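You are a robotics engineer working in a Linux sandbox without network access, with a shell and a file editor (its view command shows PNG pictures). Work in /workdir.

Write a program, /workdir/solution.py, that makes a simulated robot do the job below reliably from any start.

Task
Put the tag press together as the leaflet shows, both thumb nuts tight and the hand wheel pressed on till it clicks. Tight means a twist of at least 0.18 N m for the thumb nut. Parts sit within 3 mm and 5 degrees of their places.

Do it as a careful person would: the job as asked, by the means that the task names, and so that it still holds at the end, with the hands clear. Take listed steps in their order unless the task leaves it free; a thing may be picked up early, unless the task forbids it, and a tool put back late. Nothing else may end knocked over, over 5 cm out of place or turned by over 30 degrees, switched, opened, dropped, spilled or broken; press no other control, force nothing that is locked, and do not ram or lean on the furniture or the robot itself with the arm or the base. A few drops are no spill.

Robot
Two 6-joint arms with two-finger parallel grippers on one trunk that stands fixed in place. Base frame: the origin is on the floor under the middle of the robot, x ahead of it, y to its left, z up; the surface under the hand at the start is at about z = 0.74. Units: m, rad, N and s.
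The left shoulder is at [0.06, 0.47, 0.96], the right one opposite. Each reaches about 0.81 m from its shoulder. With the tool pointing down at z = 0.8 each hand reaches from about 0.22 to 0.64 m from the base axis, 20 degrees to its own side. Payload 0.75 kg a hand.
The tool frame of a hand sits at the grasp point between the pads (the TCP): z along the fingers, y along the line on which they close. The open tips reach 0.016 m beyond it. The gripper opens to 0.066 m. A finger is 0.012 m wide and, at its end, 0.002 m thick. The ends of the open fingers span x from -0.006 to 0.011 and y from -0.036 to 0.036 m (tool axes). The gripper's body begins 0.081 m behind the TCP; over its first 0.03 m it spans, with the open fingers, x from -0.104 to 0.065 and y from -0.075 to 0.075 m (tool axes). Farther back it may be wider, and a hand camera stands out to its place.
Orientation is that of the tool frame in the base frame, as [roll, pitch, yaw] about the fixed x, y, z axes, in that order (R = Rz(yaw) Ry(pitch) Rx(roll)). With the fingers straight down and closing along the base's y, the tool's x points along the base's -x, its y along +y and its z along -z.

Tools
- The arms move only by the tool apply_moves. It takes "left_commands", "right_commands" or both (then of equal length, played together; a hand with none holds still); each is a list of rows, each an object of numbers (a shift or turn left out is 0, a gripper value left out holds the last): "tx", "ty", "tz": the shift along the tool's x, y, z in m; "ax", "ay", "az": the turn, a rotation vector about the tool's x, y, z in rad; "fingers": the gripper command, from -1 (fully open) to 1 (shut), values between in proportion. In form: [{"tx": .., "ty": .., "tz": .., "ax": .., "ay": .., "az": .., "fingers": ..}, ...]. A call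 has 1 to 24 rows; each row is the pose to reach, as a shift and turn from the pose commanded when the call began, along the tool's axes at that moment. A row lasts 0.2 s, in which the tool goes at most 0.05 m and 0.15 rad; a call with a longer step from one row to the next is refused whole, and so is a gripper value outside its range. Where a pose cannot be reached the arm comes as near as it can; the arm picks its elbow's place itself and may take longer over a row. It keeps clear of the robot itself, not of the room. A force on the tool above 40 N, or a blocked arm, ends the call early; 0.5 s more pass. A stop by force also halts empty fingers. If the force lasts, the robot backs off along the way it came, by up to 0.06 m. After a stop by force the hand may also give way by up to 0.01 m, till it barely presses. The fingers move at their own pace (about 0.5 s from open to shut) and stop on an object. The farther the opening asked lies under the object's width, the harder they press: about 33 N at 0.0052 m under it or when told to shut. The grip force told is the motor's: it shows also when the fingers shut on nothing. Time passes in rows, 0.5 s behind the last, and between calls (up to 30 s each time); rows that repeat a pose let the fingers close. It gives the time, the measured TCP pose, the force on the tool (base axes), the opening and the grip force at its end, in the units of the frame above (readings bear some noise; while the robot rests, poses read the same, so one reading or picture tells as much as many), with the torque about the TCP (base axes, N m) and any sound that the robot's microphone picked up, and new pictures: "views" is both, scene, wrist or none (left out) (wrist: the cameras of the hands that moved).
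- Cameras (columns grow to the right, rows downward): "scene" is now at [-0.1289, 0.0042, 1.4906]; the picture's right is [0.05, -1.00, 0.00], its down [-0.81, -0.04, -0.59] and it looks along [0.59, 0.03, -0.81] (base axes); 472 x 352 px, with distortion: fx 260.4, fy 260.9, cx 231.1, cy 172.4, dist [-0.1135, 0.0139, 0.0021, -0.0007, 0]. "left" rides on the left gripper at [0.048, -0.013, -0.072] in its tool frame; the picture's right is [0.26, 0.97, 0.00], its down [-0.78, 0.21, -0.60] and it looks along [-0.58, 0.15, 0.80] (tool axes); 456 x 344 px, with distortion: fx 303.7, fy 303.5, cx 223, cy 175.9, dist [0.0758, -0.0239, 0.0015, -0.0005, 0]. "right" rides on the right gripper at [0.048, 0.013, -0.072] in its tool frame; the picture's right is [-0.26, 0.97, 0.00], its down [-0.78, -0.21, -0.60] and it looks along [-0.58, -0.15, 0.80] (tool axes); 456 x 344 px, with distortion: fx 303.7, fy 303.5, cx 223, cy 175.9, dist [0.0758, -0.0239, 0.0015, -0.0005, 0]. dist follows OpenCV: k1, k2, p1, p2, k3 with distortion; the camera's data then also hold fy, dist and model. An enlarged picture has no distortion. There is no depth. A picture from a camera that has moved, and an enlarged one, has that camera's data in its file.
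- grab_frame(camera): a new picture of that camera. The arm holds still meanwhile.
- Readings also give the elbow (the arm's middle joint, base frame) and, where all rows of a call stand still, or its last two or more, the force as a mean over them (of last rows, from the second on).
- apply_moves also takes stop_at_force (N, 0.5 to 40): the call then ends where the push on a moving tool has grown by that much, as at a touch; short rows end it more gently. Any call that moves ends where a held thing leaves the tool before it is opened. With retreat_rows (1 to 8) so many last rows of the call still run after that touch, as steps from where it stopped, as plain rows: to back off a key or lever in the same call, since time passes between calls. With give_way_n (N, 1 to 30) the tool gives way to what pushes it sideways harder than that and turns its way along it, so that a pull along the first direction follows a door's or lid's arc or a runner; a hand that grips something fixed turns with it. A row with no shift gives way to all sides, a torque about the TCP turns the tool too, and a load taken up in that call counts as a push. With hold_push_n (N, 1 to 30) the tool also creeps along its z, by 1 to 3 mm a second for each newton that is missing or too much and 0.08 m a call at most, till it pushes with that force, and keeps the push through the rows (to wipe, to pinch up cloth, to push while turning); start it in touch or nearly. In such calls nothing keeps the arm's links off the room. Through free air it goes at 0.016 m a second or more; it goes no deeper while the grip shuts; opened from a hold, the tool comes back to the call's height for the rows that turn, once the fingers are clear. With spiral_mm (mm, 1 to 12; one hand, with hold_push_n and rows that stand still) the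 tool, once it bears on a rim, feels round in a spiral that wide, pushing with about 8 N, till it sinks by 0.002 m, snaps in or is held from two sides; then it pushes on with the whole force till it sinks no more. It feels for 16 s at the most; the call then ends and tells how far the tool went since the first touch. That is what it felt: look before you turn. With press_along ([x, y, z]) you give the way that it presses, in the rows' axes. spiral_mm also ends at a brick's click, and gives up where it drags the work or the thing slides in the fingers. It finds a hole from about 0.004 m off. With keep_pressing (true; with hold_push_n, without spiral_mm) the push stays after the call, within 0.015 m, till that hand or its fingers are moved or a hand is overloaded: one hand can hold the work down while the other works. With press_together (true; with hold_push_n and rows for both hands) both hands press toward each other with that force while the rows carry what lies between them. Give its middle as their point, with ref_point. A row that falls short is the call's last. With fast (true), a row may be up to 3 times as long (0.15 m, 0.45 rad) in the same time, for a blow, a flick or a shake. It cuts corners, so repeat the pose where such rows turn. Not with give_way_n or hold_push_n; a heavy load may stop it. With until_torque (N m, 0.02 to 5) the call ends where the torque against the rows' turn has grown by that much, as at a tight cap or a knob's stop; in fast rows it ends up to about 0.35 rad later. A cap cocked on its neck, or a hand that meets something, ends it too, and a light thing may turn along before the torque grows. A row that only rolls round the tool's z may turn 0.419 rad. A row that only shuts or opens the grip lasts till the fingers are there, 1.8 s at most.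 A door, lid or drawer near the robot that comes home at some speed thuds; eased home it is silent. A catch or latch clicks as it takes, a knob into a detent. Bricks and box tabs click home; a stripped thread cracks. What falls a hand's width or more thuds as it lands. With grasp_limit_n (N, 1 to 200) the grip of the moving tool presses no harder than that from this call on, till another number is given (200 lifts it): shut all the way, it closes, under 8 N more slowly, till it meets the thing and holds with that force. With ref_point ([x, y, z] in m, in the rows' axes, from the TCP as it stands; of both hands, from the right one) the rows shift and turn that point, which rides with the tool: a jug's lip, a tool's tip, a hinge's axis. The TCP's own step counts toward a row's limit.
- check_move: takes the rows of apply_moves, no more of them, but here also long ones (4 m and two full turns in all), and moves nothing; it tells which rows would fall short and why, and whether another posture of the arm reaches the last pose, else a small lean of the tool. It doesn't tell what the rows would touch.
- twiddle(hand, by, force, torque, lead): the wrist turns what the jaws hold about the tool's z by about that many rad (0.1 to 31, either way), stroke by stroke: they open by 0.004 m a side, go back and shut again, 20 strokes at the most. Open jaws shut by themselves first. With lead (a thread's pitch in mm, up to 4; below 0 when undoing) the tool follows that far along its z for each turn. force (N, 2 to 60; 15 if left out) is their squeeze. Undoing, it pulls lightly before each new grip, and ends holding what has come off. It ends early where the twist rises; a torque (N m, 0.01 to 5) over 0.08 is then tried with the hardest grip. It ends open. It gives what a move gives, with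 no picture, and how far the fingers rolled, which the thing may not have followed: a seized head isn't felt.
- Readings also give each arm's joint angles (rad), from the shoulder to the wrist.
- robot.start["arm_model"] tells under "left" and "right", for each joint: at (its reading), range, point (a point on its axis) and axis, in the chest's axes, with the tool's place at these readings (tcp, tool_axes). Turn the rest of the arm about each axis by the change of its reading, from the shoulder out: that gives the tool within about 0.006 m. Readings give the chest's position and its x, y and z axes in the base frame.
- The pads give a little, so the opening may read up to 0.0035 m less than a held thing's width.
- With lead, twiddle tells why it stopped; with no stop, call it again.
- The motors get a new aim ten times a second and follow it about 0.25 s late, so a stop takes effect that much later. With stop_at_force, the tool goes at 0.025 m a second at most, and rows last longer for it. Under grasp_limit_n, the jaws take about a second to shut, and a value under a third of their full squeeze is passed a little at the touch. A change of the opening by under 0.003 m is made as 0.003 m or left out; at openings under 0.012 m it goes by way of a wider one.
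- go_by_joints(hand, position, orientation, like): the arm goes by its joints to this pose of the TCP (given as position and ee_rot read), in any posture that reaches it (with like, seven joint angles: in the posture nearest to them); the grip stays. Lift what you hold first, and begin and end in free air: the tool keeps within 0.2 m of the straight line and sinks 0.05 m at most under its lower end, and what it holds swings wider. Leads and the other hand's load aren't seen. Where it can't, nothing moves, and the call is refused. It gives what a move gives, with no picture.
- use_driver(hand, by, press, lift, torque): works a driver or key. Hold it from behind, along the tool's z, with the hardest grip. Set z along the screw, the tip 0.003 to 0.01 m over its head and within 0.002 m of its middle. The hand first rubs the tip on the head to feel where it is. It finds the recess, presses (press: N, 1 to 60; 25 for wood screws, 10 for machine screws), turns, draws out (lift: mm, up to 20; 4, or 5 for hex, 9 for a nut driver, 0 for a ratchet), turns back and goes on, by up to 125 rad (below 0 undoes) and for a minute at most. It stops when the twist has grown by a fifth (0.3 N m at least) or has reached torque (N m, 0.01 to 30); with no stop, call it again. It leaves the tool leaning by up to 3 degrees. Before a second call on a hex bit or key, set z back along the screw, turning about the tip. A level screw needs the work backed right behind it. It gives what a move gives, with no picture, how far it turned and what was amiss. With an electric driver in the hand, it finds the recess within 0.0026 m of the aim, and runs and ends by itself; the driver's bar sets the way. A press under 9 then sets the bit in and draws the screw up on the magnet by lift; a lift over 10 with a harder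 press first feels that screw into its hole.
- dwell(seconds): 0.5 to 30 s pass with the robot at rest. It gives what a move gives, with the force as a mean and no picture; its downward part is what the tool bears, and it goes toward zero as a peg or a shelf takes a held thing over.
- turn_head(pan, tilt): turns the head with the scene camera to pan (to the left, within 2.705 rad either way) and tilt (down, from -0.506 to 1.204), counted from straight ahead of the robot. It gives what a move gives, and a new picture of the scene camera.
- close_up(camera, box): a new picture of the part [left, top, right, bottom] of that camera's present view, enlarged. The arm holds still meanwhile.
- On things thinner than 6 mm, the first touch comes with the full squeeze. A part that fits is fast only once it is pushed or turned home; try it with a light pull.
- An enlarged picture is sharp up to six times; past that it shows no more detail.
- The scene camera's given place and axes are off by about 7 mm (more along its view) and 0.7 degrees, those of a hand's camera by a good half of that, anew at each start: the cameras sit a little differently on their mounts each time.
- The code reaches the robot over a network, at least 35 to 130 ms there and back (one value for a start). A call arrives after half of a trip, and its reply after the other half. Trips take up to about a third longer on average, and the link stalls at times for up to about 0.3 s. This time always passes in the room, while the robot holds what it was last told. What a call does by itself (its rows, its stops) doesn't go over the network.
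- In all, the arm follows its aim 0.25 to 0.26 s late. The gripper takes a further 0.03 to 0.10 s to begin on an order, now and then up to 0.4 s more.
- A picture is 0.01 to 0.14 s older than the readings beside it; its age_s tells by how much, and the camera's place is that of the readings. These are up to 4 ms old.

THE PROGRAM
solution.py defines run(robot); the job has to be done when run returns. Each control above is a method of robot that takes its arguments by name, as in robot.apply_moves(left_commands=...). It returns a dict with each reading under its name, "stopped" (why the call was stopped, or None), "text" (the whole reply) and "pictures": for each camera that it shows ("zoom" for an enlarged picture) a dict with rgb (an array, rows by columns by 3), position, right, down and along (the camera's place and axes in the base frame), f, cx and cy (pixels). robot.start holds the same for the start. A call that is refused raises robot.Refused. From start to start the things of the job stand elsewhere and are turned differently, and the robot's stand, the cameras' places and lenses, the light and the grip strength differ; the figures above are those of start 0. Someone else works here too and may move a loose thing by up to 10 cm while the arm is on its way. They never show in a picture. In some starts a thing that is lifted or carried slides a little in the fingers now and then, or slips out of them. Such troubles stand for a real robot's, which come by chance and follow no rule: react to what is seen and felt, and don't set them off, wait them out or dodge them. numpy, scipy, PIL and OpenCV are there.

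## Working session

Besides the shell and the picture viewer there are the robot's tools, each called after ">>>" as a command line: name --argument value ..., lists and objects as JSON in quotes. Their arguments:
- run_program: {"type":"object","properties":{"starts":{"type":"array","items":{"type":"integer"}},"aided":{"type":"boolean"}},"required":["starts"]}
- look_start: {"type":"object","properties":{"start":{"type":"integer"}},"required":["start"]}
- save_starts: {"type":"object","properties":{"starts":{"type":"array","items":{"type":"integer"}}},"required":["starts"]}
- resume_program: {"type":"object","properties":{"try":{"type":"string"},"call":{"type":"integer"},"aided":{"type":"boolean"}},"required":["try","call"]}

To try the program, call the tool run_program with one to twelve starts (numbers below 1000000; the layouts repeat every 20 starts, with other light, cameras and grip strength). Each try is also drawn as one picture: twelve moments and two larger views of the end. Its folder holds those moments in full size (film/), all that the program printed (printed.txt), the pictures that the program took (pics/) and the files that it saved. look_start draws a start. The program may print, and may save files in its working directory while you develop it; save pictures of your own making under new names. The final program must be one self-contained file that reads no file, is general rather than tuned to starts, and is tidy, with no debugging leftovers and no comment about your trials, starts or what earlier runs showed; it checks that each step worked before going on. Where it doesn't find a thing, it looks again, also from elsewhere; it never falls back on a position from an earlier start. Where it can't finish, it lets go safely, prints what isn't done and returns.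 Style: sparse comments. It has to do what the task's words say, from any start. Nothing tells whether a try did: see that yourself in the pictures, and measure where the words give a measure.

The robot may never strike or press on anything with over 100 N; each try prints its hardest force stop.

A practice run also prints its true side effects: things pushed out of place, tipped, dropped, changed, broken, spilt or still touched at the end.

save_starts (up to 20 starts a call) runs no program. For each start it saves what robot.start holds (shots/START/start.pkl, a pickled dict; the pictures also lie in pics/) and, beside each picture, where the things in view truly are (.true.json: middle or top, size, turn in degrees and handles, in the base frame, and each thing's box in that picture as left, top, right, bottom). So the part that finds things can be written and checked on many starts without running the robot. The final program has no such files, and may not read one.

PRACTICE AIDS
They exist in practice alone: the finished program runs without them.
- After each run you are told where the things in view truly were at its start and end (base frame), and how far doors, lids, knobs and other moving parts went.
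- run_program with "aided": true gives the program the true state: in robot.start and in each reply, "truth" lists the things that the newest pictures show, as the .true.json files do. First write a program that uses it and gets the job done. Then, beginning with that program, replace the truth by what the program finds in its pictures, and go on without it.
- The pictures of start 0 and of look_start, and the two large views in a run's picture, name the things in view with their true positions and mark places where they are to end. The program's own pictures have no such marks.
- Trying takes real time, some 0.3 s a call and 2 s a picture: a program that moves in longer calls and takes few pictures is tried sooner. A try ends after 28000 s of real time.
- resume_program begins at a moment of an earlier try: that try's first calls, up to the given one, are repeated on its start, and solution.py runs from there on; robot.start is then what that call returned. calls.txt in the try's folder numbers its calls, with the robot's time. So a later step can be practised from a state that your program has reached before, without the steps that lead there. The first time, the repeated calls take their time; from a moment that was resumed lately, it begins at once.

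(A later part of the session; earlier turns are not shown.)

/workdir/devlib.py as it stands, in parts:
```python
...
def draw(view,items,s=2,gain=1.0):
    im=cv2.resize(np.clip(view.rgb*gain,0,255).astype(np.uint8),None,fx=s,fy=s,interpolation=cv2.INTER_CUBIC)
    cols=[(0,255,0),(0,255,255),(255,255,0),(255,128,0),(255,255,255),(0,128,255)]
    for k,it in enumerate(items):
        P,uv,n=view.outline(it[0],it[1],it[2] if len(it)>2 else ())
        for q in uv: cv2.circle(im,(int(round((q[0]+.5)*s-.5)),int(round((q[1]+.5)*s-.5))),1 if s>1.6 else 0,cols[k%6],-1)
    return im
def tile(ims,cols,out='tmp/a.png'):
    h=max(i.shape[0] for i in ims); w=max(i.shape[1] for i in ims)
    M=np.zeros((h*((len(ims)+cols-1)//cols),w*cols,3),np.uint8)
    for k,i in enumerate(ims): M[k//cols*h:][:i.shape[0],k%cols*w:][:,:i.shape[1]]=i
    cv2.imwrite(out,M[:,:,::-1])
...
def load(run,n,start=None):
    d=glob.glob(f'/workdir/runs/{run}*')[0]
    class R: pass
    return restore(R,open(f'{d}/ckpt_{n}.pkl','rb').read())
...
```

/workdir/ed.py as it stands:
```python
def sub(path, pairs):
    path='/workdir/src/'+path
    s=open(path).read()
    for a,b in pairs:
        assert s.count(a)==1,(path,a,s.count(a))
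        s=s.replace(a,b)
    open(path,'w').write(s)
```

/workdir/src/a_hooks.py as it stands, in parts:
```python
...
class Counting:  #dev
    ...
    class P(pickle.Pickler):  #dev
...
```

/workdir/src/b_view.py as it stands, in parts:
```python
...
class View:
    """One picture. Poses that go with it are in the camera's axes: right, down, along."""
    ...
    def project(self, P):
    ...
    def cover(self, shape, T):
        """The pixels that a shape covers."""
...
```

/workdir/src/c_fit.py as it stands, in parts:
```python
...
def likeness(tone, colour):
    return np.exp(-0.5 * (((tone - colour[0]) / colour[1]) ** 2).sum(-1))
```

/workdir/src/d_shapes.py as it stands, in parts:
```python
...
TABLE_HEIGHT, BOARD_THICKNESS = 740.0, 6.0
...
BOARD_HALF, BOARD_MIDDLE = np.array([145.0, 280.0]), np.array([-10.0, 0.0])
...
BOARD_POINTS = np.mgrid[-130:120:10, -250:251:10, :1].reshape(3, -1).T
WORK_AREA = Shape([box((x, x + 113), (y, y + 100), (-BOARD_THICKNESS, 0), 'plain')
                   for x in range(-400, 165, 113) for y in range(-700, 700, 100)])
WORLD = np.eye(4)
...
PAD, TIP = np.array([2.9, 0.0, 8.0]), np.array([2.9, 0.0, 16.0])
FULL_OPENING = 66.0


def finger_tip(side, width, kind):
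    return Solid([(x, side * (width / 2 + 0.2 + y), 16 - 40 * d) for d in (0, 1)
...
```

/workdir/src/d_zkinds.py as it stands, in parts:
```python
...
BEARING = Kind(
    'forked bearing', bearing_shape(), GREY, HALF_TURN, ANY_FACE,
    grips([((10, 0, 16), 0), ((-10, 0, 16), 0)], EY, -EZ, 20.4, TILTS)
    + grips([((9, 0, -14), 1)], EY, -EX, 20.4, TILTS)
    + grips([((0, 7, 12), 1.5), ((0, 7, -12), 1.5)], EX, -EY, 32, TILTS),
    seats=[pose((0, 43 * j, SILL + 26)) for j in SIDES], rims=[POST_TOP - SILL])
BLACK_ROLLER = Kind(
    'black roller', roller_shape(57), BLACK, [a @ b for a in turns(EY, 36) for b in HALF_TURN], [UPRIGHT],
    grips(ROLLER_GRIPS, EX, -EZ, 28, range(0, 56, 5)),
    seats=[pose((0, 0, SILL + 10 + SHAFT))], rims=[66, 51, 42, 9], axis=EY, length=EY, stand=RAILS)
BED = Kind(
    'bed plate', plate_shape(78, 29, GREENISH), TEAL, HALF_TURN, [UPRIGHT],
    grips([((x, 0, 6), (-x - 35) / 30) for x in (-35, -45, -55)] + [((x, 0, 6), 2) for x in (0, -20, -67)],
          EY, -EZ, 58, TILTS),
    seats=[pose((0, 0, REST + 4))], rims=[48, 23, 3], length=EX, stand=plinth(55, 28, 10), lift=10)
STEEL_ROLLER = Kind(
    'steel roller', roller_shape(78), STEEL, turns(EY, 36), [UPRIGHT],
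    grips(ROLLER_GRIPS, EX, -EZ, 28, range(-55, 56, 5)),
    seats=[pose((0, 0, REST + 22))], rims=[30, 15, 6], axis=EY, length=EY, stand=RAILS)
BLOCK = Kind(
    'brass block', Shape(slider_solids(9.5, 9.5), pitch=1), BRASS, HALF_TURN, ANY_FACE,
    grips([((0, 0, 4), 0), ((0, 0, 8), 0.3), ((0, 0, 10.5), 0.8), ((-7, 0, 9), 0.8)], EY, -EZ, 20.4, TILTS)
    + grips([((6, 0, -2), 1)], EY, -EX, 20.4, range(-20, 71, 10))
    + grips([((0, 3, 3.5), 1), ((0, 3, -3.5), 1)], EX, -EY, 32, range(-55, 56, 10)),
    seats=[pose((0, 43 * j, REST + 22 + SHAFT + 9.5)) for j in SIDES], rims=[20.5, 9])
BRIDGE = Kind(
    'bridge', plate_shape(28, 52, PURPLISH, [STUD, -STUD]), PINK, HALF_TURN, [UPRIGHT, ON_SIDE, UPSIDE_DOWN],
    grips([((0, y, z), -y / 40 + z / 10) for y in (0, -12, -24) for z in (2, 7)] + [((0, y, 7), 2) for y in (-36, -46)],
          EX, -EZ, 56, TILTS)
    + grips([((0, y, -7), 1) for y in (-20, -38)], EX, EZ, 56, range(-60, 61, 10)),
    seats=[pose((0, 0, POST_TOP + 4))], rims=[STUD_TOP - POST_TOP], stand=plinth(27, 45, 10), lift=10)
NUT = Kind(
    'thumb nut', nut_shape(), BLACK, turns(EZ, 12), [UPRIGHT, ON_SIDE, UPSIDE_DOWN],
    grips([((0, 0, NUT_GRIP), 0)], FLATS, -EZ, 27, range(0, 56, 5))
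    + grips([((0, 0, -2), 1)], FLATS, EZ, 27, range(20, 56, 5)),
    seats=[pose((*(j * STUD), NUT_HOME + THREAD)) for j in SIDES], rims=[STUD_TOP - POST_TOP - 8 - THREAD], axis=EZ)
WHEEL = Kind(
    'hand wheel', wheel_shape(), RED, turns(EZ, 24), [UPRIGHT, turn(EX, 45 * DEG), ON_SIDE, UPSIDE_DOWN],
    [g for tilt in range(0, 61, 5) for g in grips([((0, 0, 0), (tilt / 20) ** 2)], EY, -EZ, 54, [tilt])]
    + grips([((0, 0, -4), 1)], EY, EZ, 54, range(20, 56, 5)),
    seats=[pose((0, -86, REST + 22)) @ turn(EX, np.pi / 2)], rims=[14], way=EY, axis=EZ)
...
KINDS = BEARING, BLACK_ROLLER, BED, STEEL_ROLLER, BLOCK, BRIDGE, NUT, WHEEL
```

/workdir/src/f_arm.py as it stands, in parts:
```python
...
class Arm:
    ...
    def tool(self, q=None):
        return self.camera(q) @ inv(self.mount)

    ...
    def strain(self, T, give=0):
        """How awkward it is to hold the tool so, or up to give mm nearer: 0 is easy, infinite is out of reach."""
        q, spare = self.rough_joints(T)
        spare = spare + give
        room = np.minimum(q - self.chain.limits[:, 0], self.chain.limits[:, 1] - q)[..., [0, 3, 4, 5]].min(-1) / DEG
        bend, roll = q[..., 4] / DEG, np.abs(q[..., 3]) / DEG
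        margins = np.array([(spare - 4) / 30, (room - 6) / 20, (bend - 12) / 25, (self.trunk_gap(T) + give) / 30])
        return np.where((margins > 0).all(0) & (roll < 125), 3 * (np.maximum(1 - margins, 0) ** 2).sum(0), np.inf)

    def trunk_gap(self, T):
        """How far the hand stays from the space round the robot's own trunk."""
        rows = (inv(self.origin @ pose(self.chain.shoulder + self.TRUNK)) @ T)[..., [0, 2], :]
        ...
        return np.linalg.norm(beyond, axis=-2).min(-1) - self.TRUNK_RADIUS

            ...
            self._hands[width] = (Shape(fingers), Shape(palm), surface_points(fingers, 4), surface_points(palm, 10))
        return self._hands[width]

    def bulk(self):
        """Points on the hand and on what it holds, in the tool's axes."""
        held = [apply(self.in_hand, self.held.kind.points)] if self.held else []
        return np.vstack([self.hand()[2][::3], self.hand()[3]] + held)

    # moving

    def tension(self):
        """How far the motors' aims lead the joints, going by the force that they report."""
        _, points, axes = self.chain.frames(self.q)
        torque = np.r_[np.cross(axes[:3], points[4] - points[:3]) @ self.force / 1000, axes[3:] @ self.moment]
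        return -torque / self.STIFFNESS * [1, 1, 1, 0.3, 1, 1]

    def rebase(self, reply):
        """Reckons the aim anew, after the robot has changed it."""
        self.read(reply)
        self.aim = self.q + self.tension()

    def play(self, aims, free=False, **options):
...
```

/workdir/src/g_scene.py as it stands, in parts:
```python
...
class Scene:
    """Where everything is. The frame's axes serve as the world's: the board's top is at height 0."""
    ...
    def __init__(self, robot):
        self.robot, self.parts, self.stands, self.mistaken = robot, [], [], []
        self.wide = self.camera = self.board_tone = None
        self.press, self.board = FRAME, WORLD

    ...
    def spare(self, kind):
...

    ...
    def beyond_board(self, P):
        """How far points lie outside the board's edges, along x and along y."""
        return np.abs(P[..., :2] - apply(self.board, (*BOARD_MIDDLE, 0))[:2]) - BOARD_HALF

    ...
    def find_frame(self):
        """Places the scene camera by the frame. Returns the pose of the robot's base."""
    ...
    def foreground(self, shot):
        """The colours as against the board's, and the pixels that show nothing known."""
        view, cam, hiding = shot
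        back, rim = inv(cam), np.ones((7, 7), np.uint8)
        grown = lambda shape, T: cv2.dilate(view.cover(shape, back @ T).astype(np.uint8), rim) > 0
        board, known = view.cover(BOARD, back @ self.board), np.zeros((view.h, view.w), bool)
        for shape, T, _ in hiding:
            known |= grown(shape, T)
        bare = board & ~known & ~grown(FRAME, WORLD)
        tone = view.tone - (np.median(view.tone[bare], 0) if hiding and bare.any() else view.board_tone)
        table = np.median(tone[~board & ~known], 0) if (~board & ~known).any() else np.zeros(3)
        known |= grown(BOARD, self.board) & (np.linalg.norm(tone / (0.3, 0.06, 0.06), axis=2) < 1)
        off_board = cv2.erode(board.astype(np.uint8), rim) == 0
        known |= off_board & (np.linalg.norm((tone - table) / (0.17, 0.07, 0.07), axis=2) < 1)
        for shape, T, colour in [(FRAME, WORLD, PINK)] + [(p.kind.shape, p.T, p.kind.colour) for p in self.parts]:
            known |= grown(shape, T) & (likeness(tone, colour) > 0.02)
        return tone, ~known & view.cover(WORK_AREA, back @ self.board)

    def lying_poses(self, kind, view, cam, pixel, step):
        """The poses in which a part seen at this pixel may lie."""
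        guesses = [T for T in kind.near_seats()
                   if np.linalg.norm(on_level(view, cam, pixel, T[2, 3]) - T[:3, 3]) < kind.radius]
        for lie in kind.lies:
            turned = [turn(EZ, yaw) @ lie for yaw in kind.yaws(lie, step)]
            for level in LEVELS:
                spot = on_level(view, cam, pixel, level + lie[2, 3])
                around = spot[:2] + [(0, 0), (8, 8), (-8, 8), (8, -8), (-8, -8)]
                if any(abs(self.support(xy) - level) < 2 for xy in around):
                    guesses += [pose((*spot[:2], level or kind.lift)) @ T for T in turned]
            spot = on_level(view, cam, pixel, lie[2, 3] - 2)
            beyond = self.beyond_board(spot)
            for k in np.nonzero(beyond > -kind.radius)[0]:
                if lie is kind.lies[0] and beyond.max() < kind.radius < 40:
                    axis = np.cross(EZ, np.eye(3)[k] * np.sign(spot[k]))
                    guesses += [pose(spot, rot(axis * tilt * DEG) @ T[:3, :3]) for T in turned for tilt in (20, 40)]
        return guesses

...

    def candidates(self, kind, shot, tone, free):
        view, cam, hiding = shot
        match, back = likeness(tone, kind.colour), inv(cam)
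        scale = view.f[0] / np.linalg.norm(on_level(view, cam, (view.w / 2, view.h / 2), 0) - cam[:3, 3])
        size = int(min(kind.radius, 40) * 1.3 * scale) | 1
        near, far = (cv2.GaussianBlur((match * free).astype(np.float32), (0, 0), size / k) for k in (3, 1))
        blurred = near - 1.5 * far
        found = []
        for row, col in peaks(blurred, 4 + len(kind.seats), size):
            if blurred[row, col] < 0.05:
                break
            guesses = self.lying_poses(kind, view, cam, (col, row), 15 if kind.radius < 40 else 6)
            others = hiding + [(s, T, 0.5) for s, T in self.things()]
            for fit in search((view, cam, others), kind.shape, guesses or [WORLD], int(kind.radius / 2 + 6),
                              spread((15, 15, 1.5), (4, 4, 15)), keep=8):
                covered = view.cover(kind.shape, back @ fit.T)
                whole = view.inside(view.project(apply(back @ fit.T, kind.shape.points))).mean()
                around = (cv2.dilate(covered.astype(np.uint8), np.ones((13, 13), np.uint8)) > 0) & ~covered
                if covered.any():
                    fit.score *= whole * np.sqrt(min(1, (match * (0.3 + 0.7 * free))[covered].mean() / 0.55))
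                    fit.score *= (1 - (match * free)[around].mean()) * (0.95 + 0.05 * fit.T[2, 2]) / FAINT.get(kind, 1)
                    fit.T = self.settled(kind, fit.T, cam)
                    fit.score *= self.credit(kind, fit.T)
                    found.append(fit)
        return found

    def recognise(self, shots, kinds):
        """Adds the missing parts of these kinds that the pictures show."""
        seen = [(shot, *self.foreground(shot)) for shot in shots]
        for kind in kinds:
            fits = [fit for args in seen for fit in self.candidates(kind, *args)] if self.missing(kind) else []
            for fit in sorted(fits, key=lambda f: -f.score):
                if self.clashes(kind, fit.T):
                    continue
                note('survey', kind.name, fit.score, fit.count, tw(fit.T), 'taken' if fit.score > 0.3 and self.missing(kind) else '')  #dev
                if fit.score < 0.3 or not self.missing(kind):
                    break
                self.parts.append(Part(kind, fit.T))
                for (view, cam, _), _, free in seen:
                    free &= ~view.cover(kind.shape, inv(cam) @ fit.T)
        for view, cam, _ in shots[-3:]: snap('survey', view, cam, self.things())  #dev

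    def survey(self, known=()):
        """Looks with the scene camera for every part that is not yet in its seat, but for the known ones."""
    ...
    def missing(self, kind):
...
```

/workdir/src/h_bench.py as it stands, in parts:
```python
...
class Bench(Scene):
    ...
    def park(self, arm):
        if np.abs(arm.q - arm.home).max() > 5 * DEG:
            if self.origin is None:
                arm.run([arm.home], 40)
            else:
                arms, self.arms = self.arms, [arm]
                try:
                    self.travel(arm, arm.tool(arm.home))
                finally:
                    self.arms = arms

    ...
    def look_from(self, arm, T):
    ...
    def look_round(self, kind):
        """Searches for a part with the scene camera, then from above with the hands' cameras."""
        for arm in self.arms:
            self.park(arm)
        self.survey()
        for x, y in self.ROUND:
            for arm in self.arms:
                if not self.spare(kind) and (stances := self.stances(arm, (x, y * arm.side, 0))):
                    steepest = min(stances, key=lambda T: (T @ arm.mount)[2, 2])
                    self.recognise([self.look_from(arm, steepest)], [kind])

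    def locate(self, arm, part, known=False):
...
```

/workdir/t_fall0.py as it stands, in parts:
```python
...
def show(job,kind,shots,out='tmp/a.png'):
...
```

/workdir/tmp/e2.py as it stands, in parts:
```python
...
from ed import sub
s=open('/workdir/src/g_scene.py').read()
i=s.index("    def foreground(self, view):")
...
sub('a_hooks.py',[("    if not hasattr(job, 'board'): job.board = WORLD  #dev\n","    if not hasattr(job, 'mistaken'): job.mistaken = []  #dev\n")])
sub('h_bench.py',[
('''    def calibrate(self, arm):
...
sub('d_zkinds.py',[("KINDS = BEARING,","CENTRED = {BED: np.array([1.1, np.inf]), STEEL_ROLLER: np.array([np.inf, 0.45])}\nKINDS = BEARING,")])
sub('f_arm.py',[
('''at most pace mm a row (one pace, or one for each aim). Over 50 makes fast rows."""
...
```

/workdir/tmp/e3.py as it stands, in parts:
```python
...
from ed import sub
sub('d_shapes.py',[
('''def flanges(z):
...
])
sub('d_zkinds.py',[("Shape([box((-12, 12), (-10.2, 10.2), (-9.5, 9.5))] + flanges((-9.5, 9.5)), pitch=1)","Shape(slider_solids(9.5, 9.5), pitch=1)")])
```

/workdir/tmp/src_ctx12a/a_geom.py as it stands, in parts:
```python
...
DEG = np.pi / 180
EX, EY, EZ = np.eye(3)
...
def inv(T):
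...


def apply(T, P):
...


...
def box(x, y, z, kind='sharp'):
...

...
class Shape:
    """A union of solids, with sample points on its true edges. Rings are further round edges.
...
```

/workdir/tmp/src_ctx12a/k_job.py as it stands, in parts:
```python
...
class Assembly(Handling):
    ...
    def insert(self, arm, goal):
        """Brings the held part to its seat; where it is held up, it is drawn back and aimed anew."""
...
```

```bash
cd /workdir; grep -n "survey thumb\|TROUBLE\|PLAN thumb" runs/058_start69/notes.txt | cut -c1-150; python3 - <<'E'
from ed import sub
sub('d_zkinds.py',[("((0, 3, 3.5), 1), ((0, 3, -3.5), 1)","((0, 7, 3.5), 1), ((0, 7, -3.5), 1)")])
sub('g_scene.py',[
("return np.abs(P[..., :2] - apply(self.board, (*BOARD_MIDDLE, 0))[:2]) - BOARD_HALF",
 "return np.abs((P[..., :2] - self.board[:2, 3]) @ self.board[:2, :2] - BOARD_MIDDLE) - BOARD_HALF"),
("axis = np.cross(EZ, np.eye(3)[k] * np.sign(spot[k]))","axis = np.cross(EZ, self.board[:3, k] * np.sign(spot[k]))"),
("        self.robot, self.parts, self.stands, self.mistaken = robot, [], [], []","        self.robot, self.arms, self.parts, self.stands, self.mistaken = robot, [], [], [], []"),
("""        for shape, T, _ in hiding:
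            known |= grown(shape, T)
""","""        for shape, T, _ in hiding + [(ROUND_HAND, arm.tool(), 0) for arm in self.arms if arm.parked()]:
            known |= grown(shape, T)
"""),
])
sub('f_arm.py',[
("""        margins = np.array([(spare - 4) / 30, (room - 6) / 20, (bend - 12) / 25, (self.trunk_gap(T) + give) / 30])
""","""        aside = np.maximum(np.abs(T[..., 1, 3]), np.abs(T[..., 1, :3] @ self.chain.wrist + T[..., 1, 3]))
        margins = np.array([(spare - 4) / 30, (room - 6) / 20, (bend - 12) / 25, (self.trunk_gap(T) + give) / 30,
                            (WORK_HALF_WIDTH - aside) / 30])
"""),
("""    # moving

""","""    # moving

    def parked(self):
        return np.abs(self.q - self.home).max() < 5 * DEG

"""),
])
sub('h_bench.py',[("        if np.abs(arm.q - arm.home).max() > 5 * DEG:\n","        if not arm.parked():\n")])
sub('d_shapes.py',[
("""WORK_AREA = Shape([box((x, x + 113), (y, y + 100), (-BOARD_THICKNESS, 0), 'plain')
                   for x in range(-400, 165, 113) for y in range(-700, 700, 100)])""",
"""WORK_HALF_WIDTH = 580
WORK_AREA = Shape([box((x, x + 113), (y, y + 116), (-BOARD_THICKNESS, 0), 'plain')
                   for x in range(-400, 165, 113) for y in range(-WORK_HALF_WIDTH, WORK_HALF_WIDTH, 116)])"""),
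("""FULL_OPENING = 66.0
""","""FULL_OPENING = 66.0
ROUND_HAND = Shape([box((-25, 30), (-60, 60), (-40, 30), 'plain'), box((-45, 75), (-90, 90), (-125, -40), 'plain'),
                    box((-120, 45), (-45, 45), (-230, -85), 'plain')])
"""),
])
E
cat > tmp/t4.py <<'E'
import sys; sys.path.insert(0,'/workdir')
from devlib import *
ims=[]
for run,n in (('058_start97',891),('058_start69',333),('058_start86',416),('058_start80',None)):
    if n is None: n=sorted(int(f.split('_')[-1][:-4]) for f in glob.glob(f'runs/{run}/ckpt_*'))[0]
    job=load(run,n)
    if job.origin is None:
        n=sorted(int(f.split('_')[-1][:-4]) for f in glob.glob(f'runs/{run}/ckpt_*'))[1]; job=load(run,n)
    f=sorted(glob.glob(f'runs/{run}/pics/00[1-9]_scene.png'))[0]
    j=json.load(open(f[:-3]+'json')); j['rgb']=cv2.imread(f)[:,:,::-1].copy(); v=View(j)
    im=v.rgb.copy()
    for a in job.arms:
        m=v.cover(ROUND_HAND,inv(job.camera)@a.tool(a.home)); im[m]=im[m]//2+np.array([0,90,0],np.uint8)
    m=v.cover(WORK_AREA,inv(job.camera)@job.board); im[m]=im[m]//4*3+np.array([0,0,60],np.uint8)
    ims.append(cv2.resize(im[30:230],None,fx=1.8,fy=1.8))
tile(ims,2)
E
python3 tmp/t4.py
```

```text
9:survey thumb nut 0.28 179 [-123.89  -64.03    7.68   -0.13   -0.55   10.45] 
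26:survey thumb nut 0.33 211 [   9.03  534.49    8.16   49.74 -102.76  -92.4 ] taken
27:survey thumb nut 0.33 218 [  15.11 -621.35    8.04   87.06  -38.45  -36.54] taken
28:survey thumb nut 0.28 179 [-123.89  -64.03    7.68   -0.13   -0.55   10.45] 
379:PLAN thumb nut left 14.32 1 seat [-20.  43. 123.] grip [   7.11    1.91    9.76   18.3  -139.      6.66] tool [  2.02 542.51  14.17  35.73 121.66 
383:TROUBLE the left arm was stopped: stopped in row 18 (left hand): the arm was blocked; the commanded pose is now the measured one 
390:survey thumb nut 0.26 179 [-123.46  -64.24    7.6    -0.07   -0.55    9.93] 
395:survey thumb nut 0.32 214 [  22.9  -634.71    8.15   87.04  -39.56  -36.6 ] taken
396:survey thumb nut 0.30 212 [  16.88  544.57    8.05   49.96 -102.83  -92.57] taken
397:survey thumb nut 0.26 179 [-123.46  -64.24    7.6    -0.07   -0.55    9.93] 
441:PLAN thumb nut left 2.50 1 seat [-20.  43. 123.] grip [ -2.8   -0.75  13.5  178.46  23.49   0.  ] tool [-122.71  -61.67   21.61   84.85 -158.4    
507:PLAN thumb nut right 2.86 1 seat [ 20. -43. 123.] grip [  0.01   0.    14.01 173.26  22.81 -30.55] tool [-131.05 -131.89   22.47 -137.26   98.33  
```

View /workdir/tmp/a.png

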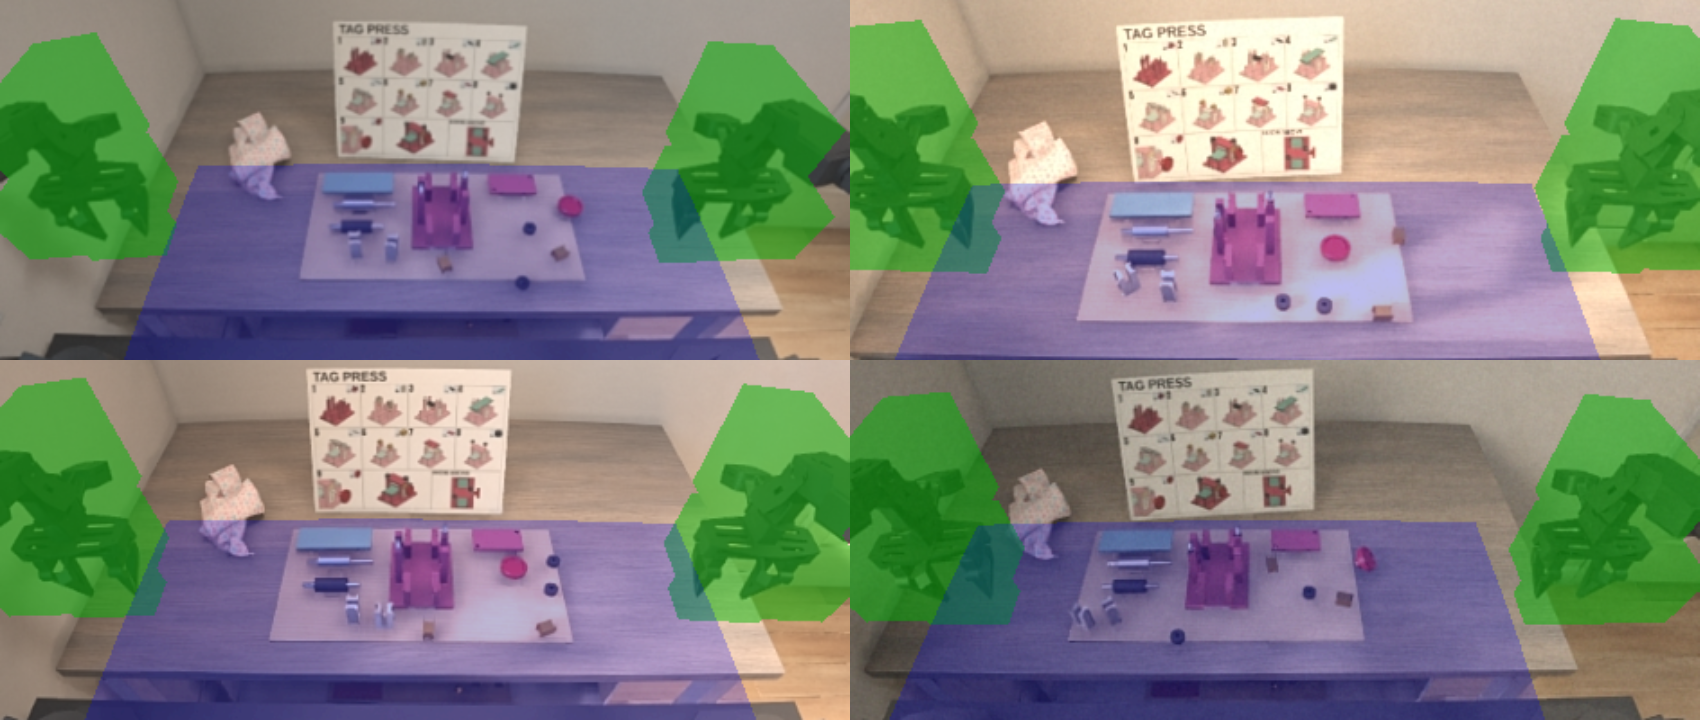

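```bash
cd /workdir; python3 - <<'E'
from ed import sub
sub('d_shapes.py',[("box((x, x + 113), (y, y + 116)","box((x, x + 100), (y, y + 116)"),("range(-400, 165, 113)","range(-235, 165, 100)")])
E
cat > t_surv.py <<'E'
from devlib import *
import os
from multiprocessing import Pool
cv2.setNumThreads(1)
def pics(d):
    out=[]
    for f in sorted(glob.glob(f'{d}/pics/0[01]?_*.png')):
        j=json.load(open(f[:-3]+'json')); j['rgb']=cv2.imread(f)[:,:,::-1].copy(); out.append((os.path.basename(f)[4:-4],j))
    return out
def scene(d):
    P=pics(d); wide=[j for n,j in P if n=='scene'][1]; zooms=[j for n,j in P if n=='zoom']
    class R:
        def turn_head(s,**k): return dict(pictures=dict(scene=wide))
        def close_up(s,**k): return dict(pictures=dict(zoom=zooms.pop(0)))
    s=Scene(R()); s.find_frame()
    return s,[(View(z,s.board_tone),s.camera,[]) for z in zooms[:3]]
def one(d):
    g=globals(); L=[]; g['note']=lambda *a: L.append(a); g['snap']=lambda *a: None
    import devlib; devlib.note=g['note']; devlib.snap=g['snap']
    s,shots=scene(d)
    s.recognise(shots,(BED, BRIDGE, WHEEL, BLOCK, BLACK_ROLLER, NUT, BEARING, STEEL_ROLLER))
    return d[5:],[a for a in L if a[0]=='survey']
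def dirs():
    seen={}
    for d in sorted(glob.glob('runs/05[0-8]_*')): seen[d.split('start')[1]]=d
    return [d for d in seen.values() if len(glob.glob(d+'/pics/00[1-9]_scene.png'))]
if __name__=='__main__':
    if len(sys.argv)>1: exec(sys.argv[1])
    lo={};hi={}
    with Pool(2) as p:
        for n,L in p.imap(one,dirs()):
            t=[a for a in L if a[-1]=='taken']
            for a in L: (lo if a[-1]=='taken' else hi).setdefault(a[1],[]).append(round(float(a[2]),2))
            if len(t)<11 or min(a[2] for a in t)<0.38: print(n,len(t),[(a[1],round(float(a[2]),2),a[-1]) for a in L if a[2]<0.38 and a[2]>0.1])
    for k in lo: print(k,sorted(lo[k])[:6],round(float(np.median(lo[k])),2),'| others',sorted(hi.get(k,[]))[-4:])
E
grep -n "note('survey'" src/g_scene.py | cut -c1-200; time OMP_NUM_THREADS=1 python3 t_surv.py
```

```text
171:                note('survey', kind.name, fit.score, fit.count, tw(fit.T), 'taken' if fit.score > 0.3 and self.missing(kind) else '')  #dev
053_start73 11 [('brass block', 0.35, 'taken'), ('black roller', 0.13, ''), ('thumb nut', 0.23, ''), ('forked bearing', 0.22, ''), ('steel roller', 0.12, '')]
055_start47 10 [('black roller', 0.16, ''), ('thumb nut', 0.22, ''), ('forked bearing', 0.21, ''), ('steel roller', 0.21, '')]
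058_start69 9 [('thumb nut', 0.28, ''), ('forked bearing', 0.32, 'taken'), ('forked bearing', 0.13, ''), ('steel roller', 0.23, '')]
057_start83 11 [('black roller', 0.13, ''), ('thumb nut', 0.17, ''), ('forked bearing', 0.37, 'taken'), ('forked bearing', 0.26, ''), ('steel roller', 0.24, '')]
057_start87 10 [('black roller', 0.17, ''), ('thumb nut', 0.14, ''), ('forked bearing', 0.19, ''), ('steel roller', 0.21, '')]
058_start93 11 [('brass block', 0.34, 'taken'), ('black roller', 0.15, ''), ('thumb nut', 0.22, ''), ('forked bearing', 0.19, ''), ('steel roller', 0.17, '')]
bed plate [0.49, 0.53, 0.55, 0.56, 0.57, 0.57] 0.61 | others [0.0, 0.0, 0.0, 0.0]
bridge [0.72, 0.72, 0.72, 0.73, 0.73, 0.73] 0.79 | others [0.05, 0.05, 0.06, 0.06]
hand wheel [0.38, 0.42, 0.45, 0.48, 0.52, 0.55] 0.69 | others []
brass block [0.34, 0.35, 0.49, 0.51, 0.51, 0.52] 0.68 | others [0.05, 0.09]
black roller [0.46, 0.47, 0.5, 0.51, 0.52, 0.52] 0.57 | others [0.18, 0.18, 0.2, 0.21]
thumb nut [0.43, 0.45, 0.48, 0.48, 0.49, 0.51] 0.69 | others [0.3, 0.3, 0.4, 0.42]
forked bearing [0.32, 0.37, 0.43, 0.43, 0.44, 0.44] 0.57 | others [0.26, 0.27, 0.28, 0.35]
steel roller [0.43, 0.44, 0.47, 0.47, 0.47, 0.48] 0.58 | others [0.28, 0.28, 0.31, 0.35]
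real	4m4.215s
user	8m2.707s
sys	0m0.476s
```

```bash
cd /workdir; cat > tmp/t5.py <<'E'
import sys; sys.path.insert(0,'/workdir')
from t_surv import *
import devlib
devlib.note=lambda *a:None; devlib.snap=lambda *a:None
ims=[]
for d in ('runs/057_start87','runs/058_start69','runs/058_start93'):
    s,shots=scene(d)
    s.recognise(shots,(BED, BRIDGE, WHEEL, BLOCK, BLACK_ROLLER, NUT, BEARING, STEEL_ROLLER))
    print(d,[k.name for k in KINDS if s.missing(k)],s.board_tone)
    v=shots[2][0]
    ims.append(draw(v,[(p.kind.shape,inv(s.camera)@p.T) for p in s.parts],1.25))
    tone,free=s.foreground(shots[2])
    ims.append(cv2.resize(np.dstack([likeness(tone,NUT.colour)*255,free*90,likeness(tone,BLOCK.colour)*255]).astype(np.uint8),None,fx=1.25,fy=1.25))
    if '69' in d:
        for P in ((-124,-64,14),(-131,-132,14)):
            q=v.project(apply(inv(s.camera),np.array(P,float))).astype(int); print(np.percentile(tone[q[1]-9:q[1]+9,q[0]-9:q[0]+9].reshape(-1,3),[10,50,90],axis=0))
tile(ims[0::2]+ims[1::2],3)
E
python3 tmp/t5.py
```

```text
runs/057_start87 ['forked bearing'] [5.21 0.12 0.21]
runs/058_start69 ['thumb nut'] [5.39 0.15 0.27]
[[-1.24  0.   -0.19]
 [-0.47  0.01 -0.17]
 [-0.45  0.04 -0.15]]
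[[-1.18  0.01 -0.17]
 [-0.47  0.02 -0.16]
 [-0.45  0.07 -0.14]]
runs/058_start93 [] [5.09 0.09 0.19]
```

View /workdir/tmp/a.png

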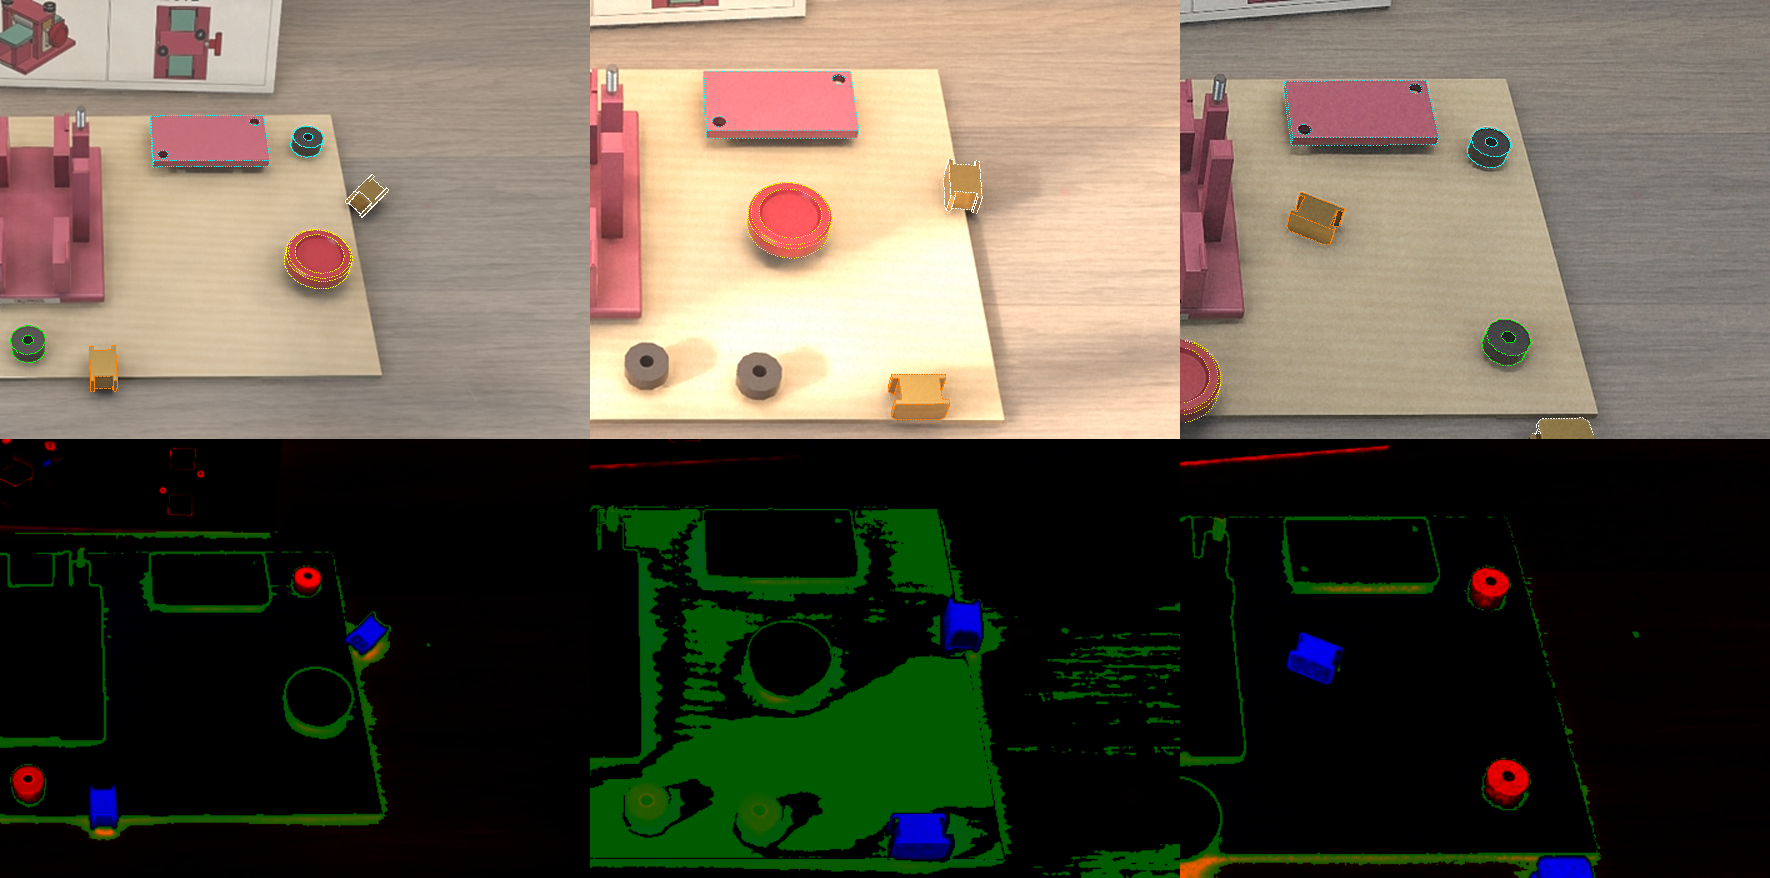

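```bash
cd /workdir; python3 - <<'E'
from ed import sub
sub('g_scene.py',[
("def candidates(self, kind, shot, tone, free):","def candidates(self, kind, strict, shot, tone, free):"),
("match, back = likeness(tone, kind.colour), inv(cam)","match, back = likeness(tone, kind.colour) ** strict, inv(cam)"),
('''def recognise(self, shots, kinds):
        """Adds the missing parts of these kinds that the pictures show."""''','''def recognise(self, shots, kinds, strict=1.0):
        """Adds the missing parts of these kinds that the pictures show. The less strict, the more a colour may be off."""'''.replace(" The less strict, the more a colour may be off."," Strict is about their colour.")),
("self.candidates(kind, *args)","self.candidates(kind, strict, *args)"),
])
sub('h_bench.py',[
("""        self.survey()
        for x, y in self.ROUND:""","""        self.survey()
        shots = []
        for x, y in self.ROUND:"""),
("""                    self.recognise([self.look_from(arm, steepest)], [kind])
""","""                    shots.append(self.look_from(arm, steepest))
                    self.recognise(shots[-1:], [kind])
        if not self.spare(kind):
            self.recognise(shots, [kind], strict=0.4)
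"""),
])
E
cat > tmp/t5.py <<'E'
import sys; sys.path.insert(0,'/workdir')
from t_surv import *
import devlib
devlib.note=lambda *a:print(*[np.round(x,2) if not isinstance(x,str) else x for x in a]) if a[1] in ('forked bearing','thumb nut') else None; devlib.snap=lambda *a:None
ims=[]
for d in ('runs/057_start87','runs/055_start47','runs/058_start69'):
    s,shots=scene(d); print(d)
    s.recognise(shots,(BED, BRIDGE, WHEEL, BLOCK, BLACK_ROLLER, NUT, BEARING, STEEL_ROLLER))
    v=shots[1][0]
    ims.append(draw(v,[(p.kind.shape,inv(s.camera)@p.T) for p in s.parts],2.5)[250:,550:])
    tone,free=s.foreground(shots[1])
    ims.append(cv2.resize(np.dstack([likeness(tone,BEARING.colour)*255,free*90,free*0]).astype(np.uint8),None,fx=2.5,fy=2.5)[250:,550:])
    print('lenient'); s.recognise(shots,(NUT,BEARING),0.4)
tile(ims[0::2]+ims[1::2],3)
E
python3 tmp/t5.py
```

```text
runs/057_start87
survey thumb nut 0.65 178 [-129.42    0.2     6.9    -0.34   -0.1    -6.13] taken
survey thumb nut 0.64 178 [  90.93 -250.21    7.42    0.33    0.37   -7.47] taken
survey thumb nut 0.14 260 [ 99.46 448.54   8.    90.94  24.73  24.3 ] 
survey forked bearing 0.54 389 [-104.87  185.22   26.03   -0.11    0.28    0.28] taken
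survey forked bearing 0.19 361 [  40.52  173.77   11.66    1.36 -120.18 -127.66] 
lenient
survey forked bearing 0.62 402 [-117.42  146.06   26.13    1.02    0.58  153.22] taken
survey forked bearing 0.25 345 [-107.87  159.8    26.03  171.43   41.4     0.83] 
runs/055_start47
survey thumb nut 0.73 179 [  90.81 -249.46    7.25    0.35    0.21   -5.28] taken
survey thumb nut 0.71 178 [-128.71    0.19    7.05    0.63   -0.23   18.6 ] taken
survey thumb nut 0.22 184 [ 102.29  462.49    7.95   38.76 -110.88 -101.14] 
survey forked bearing 0.61 388 [-104.28  184.65   26.08    0.22    0.03    0.39] taken
survey forked bearing 0.21 358 [  41.28  172.65   11.55   -1.78 -120.41 -126.95] 
lenient
survey forked bearing 0.6 402 [-116.22  145.71   25.98    0.26   -0.15  153.14] taken
survey forked bearing 0.33 371 [-188.31  241.83   23.79   -3.85  -32.25   -1.24] 
runs/058_start69
survey thumb nut 0.28 179 [-123.89  -64.03    7.68   -0.13   -0.55   10.45] 
survey forked bearing 0.44 387 [-104.73  125.07   25.98    0.13    0.22    0.19] taken
survey forked bearing 0.32 417 [-91.26 197.74  26.35   0.27   0.45 125.64] taken
survey forked bearing 0.13 380 [ 75.7  384.08  20.07  -2.28   0.18  32.16] 
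lenient
survey thumb nut 0.53 179 [-123.9   -64.03    7.7    -0.13   -0.56   10.47] taken
survey thumb nut 0.47 180 [-130.65 -132.06    7.28   -0.54   -0.1     8.86] taken
survey thumb nut 0.17 73 [ 49.09 194.85  14.1   81.08 -66.85 -55.71] 
```

View /workdir/tmp/a.png

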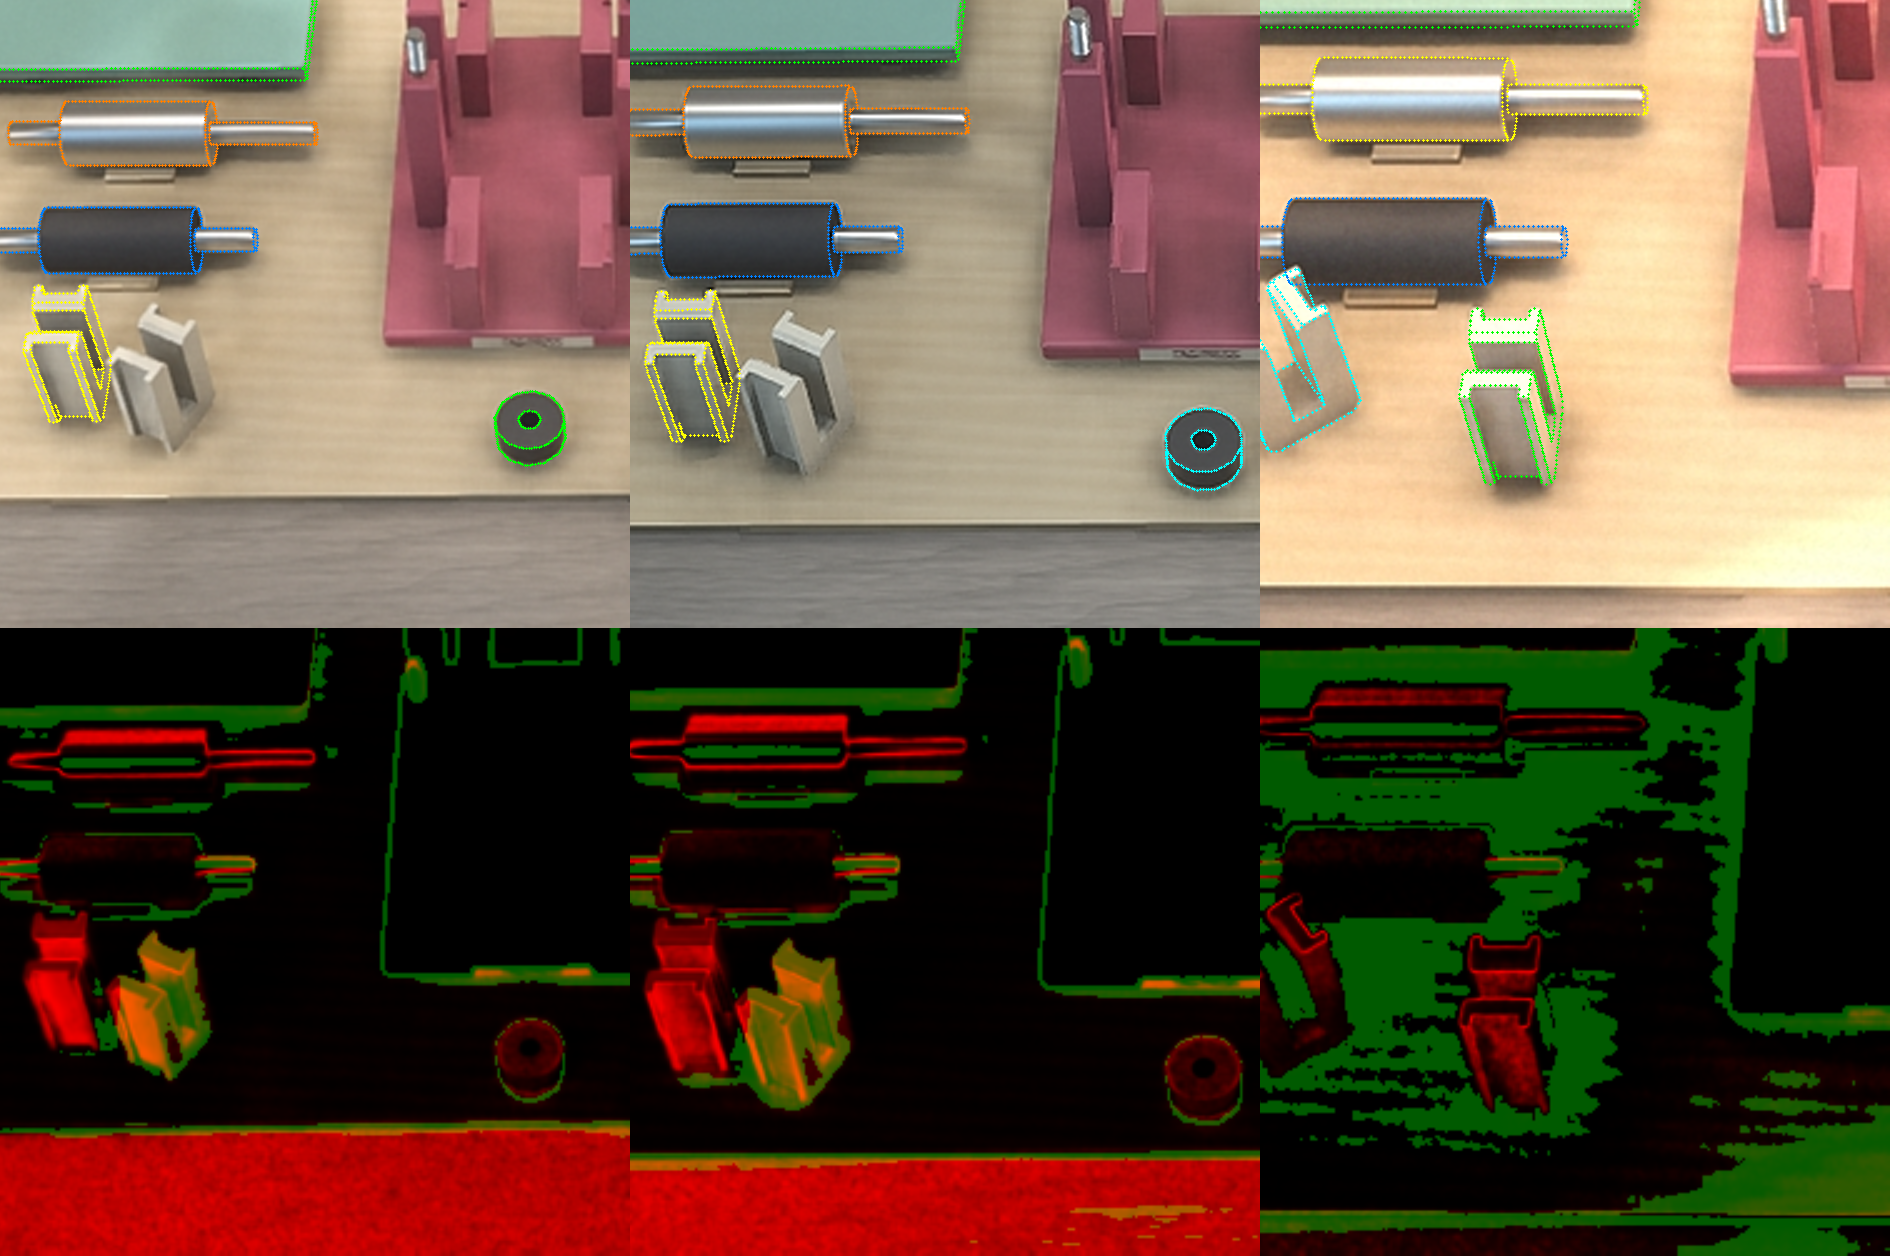

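```bash
cd /workdir; grep -n -A36 "def recognise" src/g_scene.py | cut -c1-200
```

```text
163:    def recognise(self, shots, kinds, strict=1.0):
164-        """Adds the missing parts of these kinds that the pictures show. Strict is about their colour."""
165-        seen = [(shot, *self.foreground(shot)) for shot in shots]
166-        for kind in kinds:
167-            fits = [fit for args in seen for fit in self.candidates(kind, strict, *args)] if self.missing(kind) else []
168-            for fit in sorted(fits, key=lambda f: -f.score):
169-                if self.clashes(kind, fit.T):
170-                    continue
171-                note('survey', kind.name, fit.score, fit.count, tw(fit.T), 'taken' if fit.score > 0.3 and self.missing(kind) else '')  #dev
172-                if fit.score < 0.3 or not self.missing(kind):
173-                    break
174-                self.parts.append(Part(kind, fit.T))
175-                for (view, cam, _), _, free in seen:
176-                    free &= ~view.cover(kind.shape, inv(cam) @ fit.T)
177-        for view, cam, _ in shots[-3:]: snap('survey', view, cam, self.things())  #dev
178-
179-    def survey(self, known=()):
180-        """Looks with the scene camera for every part that is not yet in its seat, but for the known ones."""
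181-        shots = []
182-        for spots in (self.NEAR, self.FAR):
183-            shots += [(self.close_up_of((*spot, 20)), self.camera, []) for spot in spots]
184-            self.parts = self.seated() + list(known)
185-            self.recognise(shots, (BED, BRIDGE, WHEEL, BLOCK, BLACK_ROLLER, NUT, BEARING, STEEL_ROLLER))
186-            if not any(self.missing(kind) for kind in KINDS):
187-                break
188-        self.stands = self.stands or [(p.kind.stand, pose((*p.T[:2, 3], 0), rot(EZ * yaw_of(p.T))))
189-                                      for p in self.parts if p.kind.stand]
190-
191-    def missing(self, kind):
192-        return len(kind.seats) - sum(p.kind is kind for p in self.parts)
```

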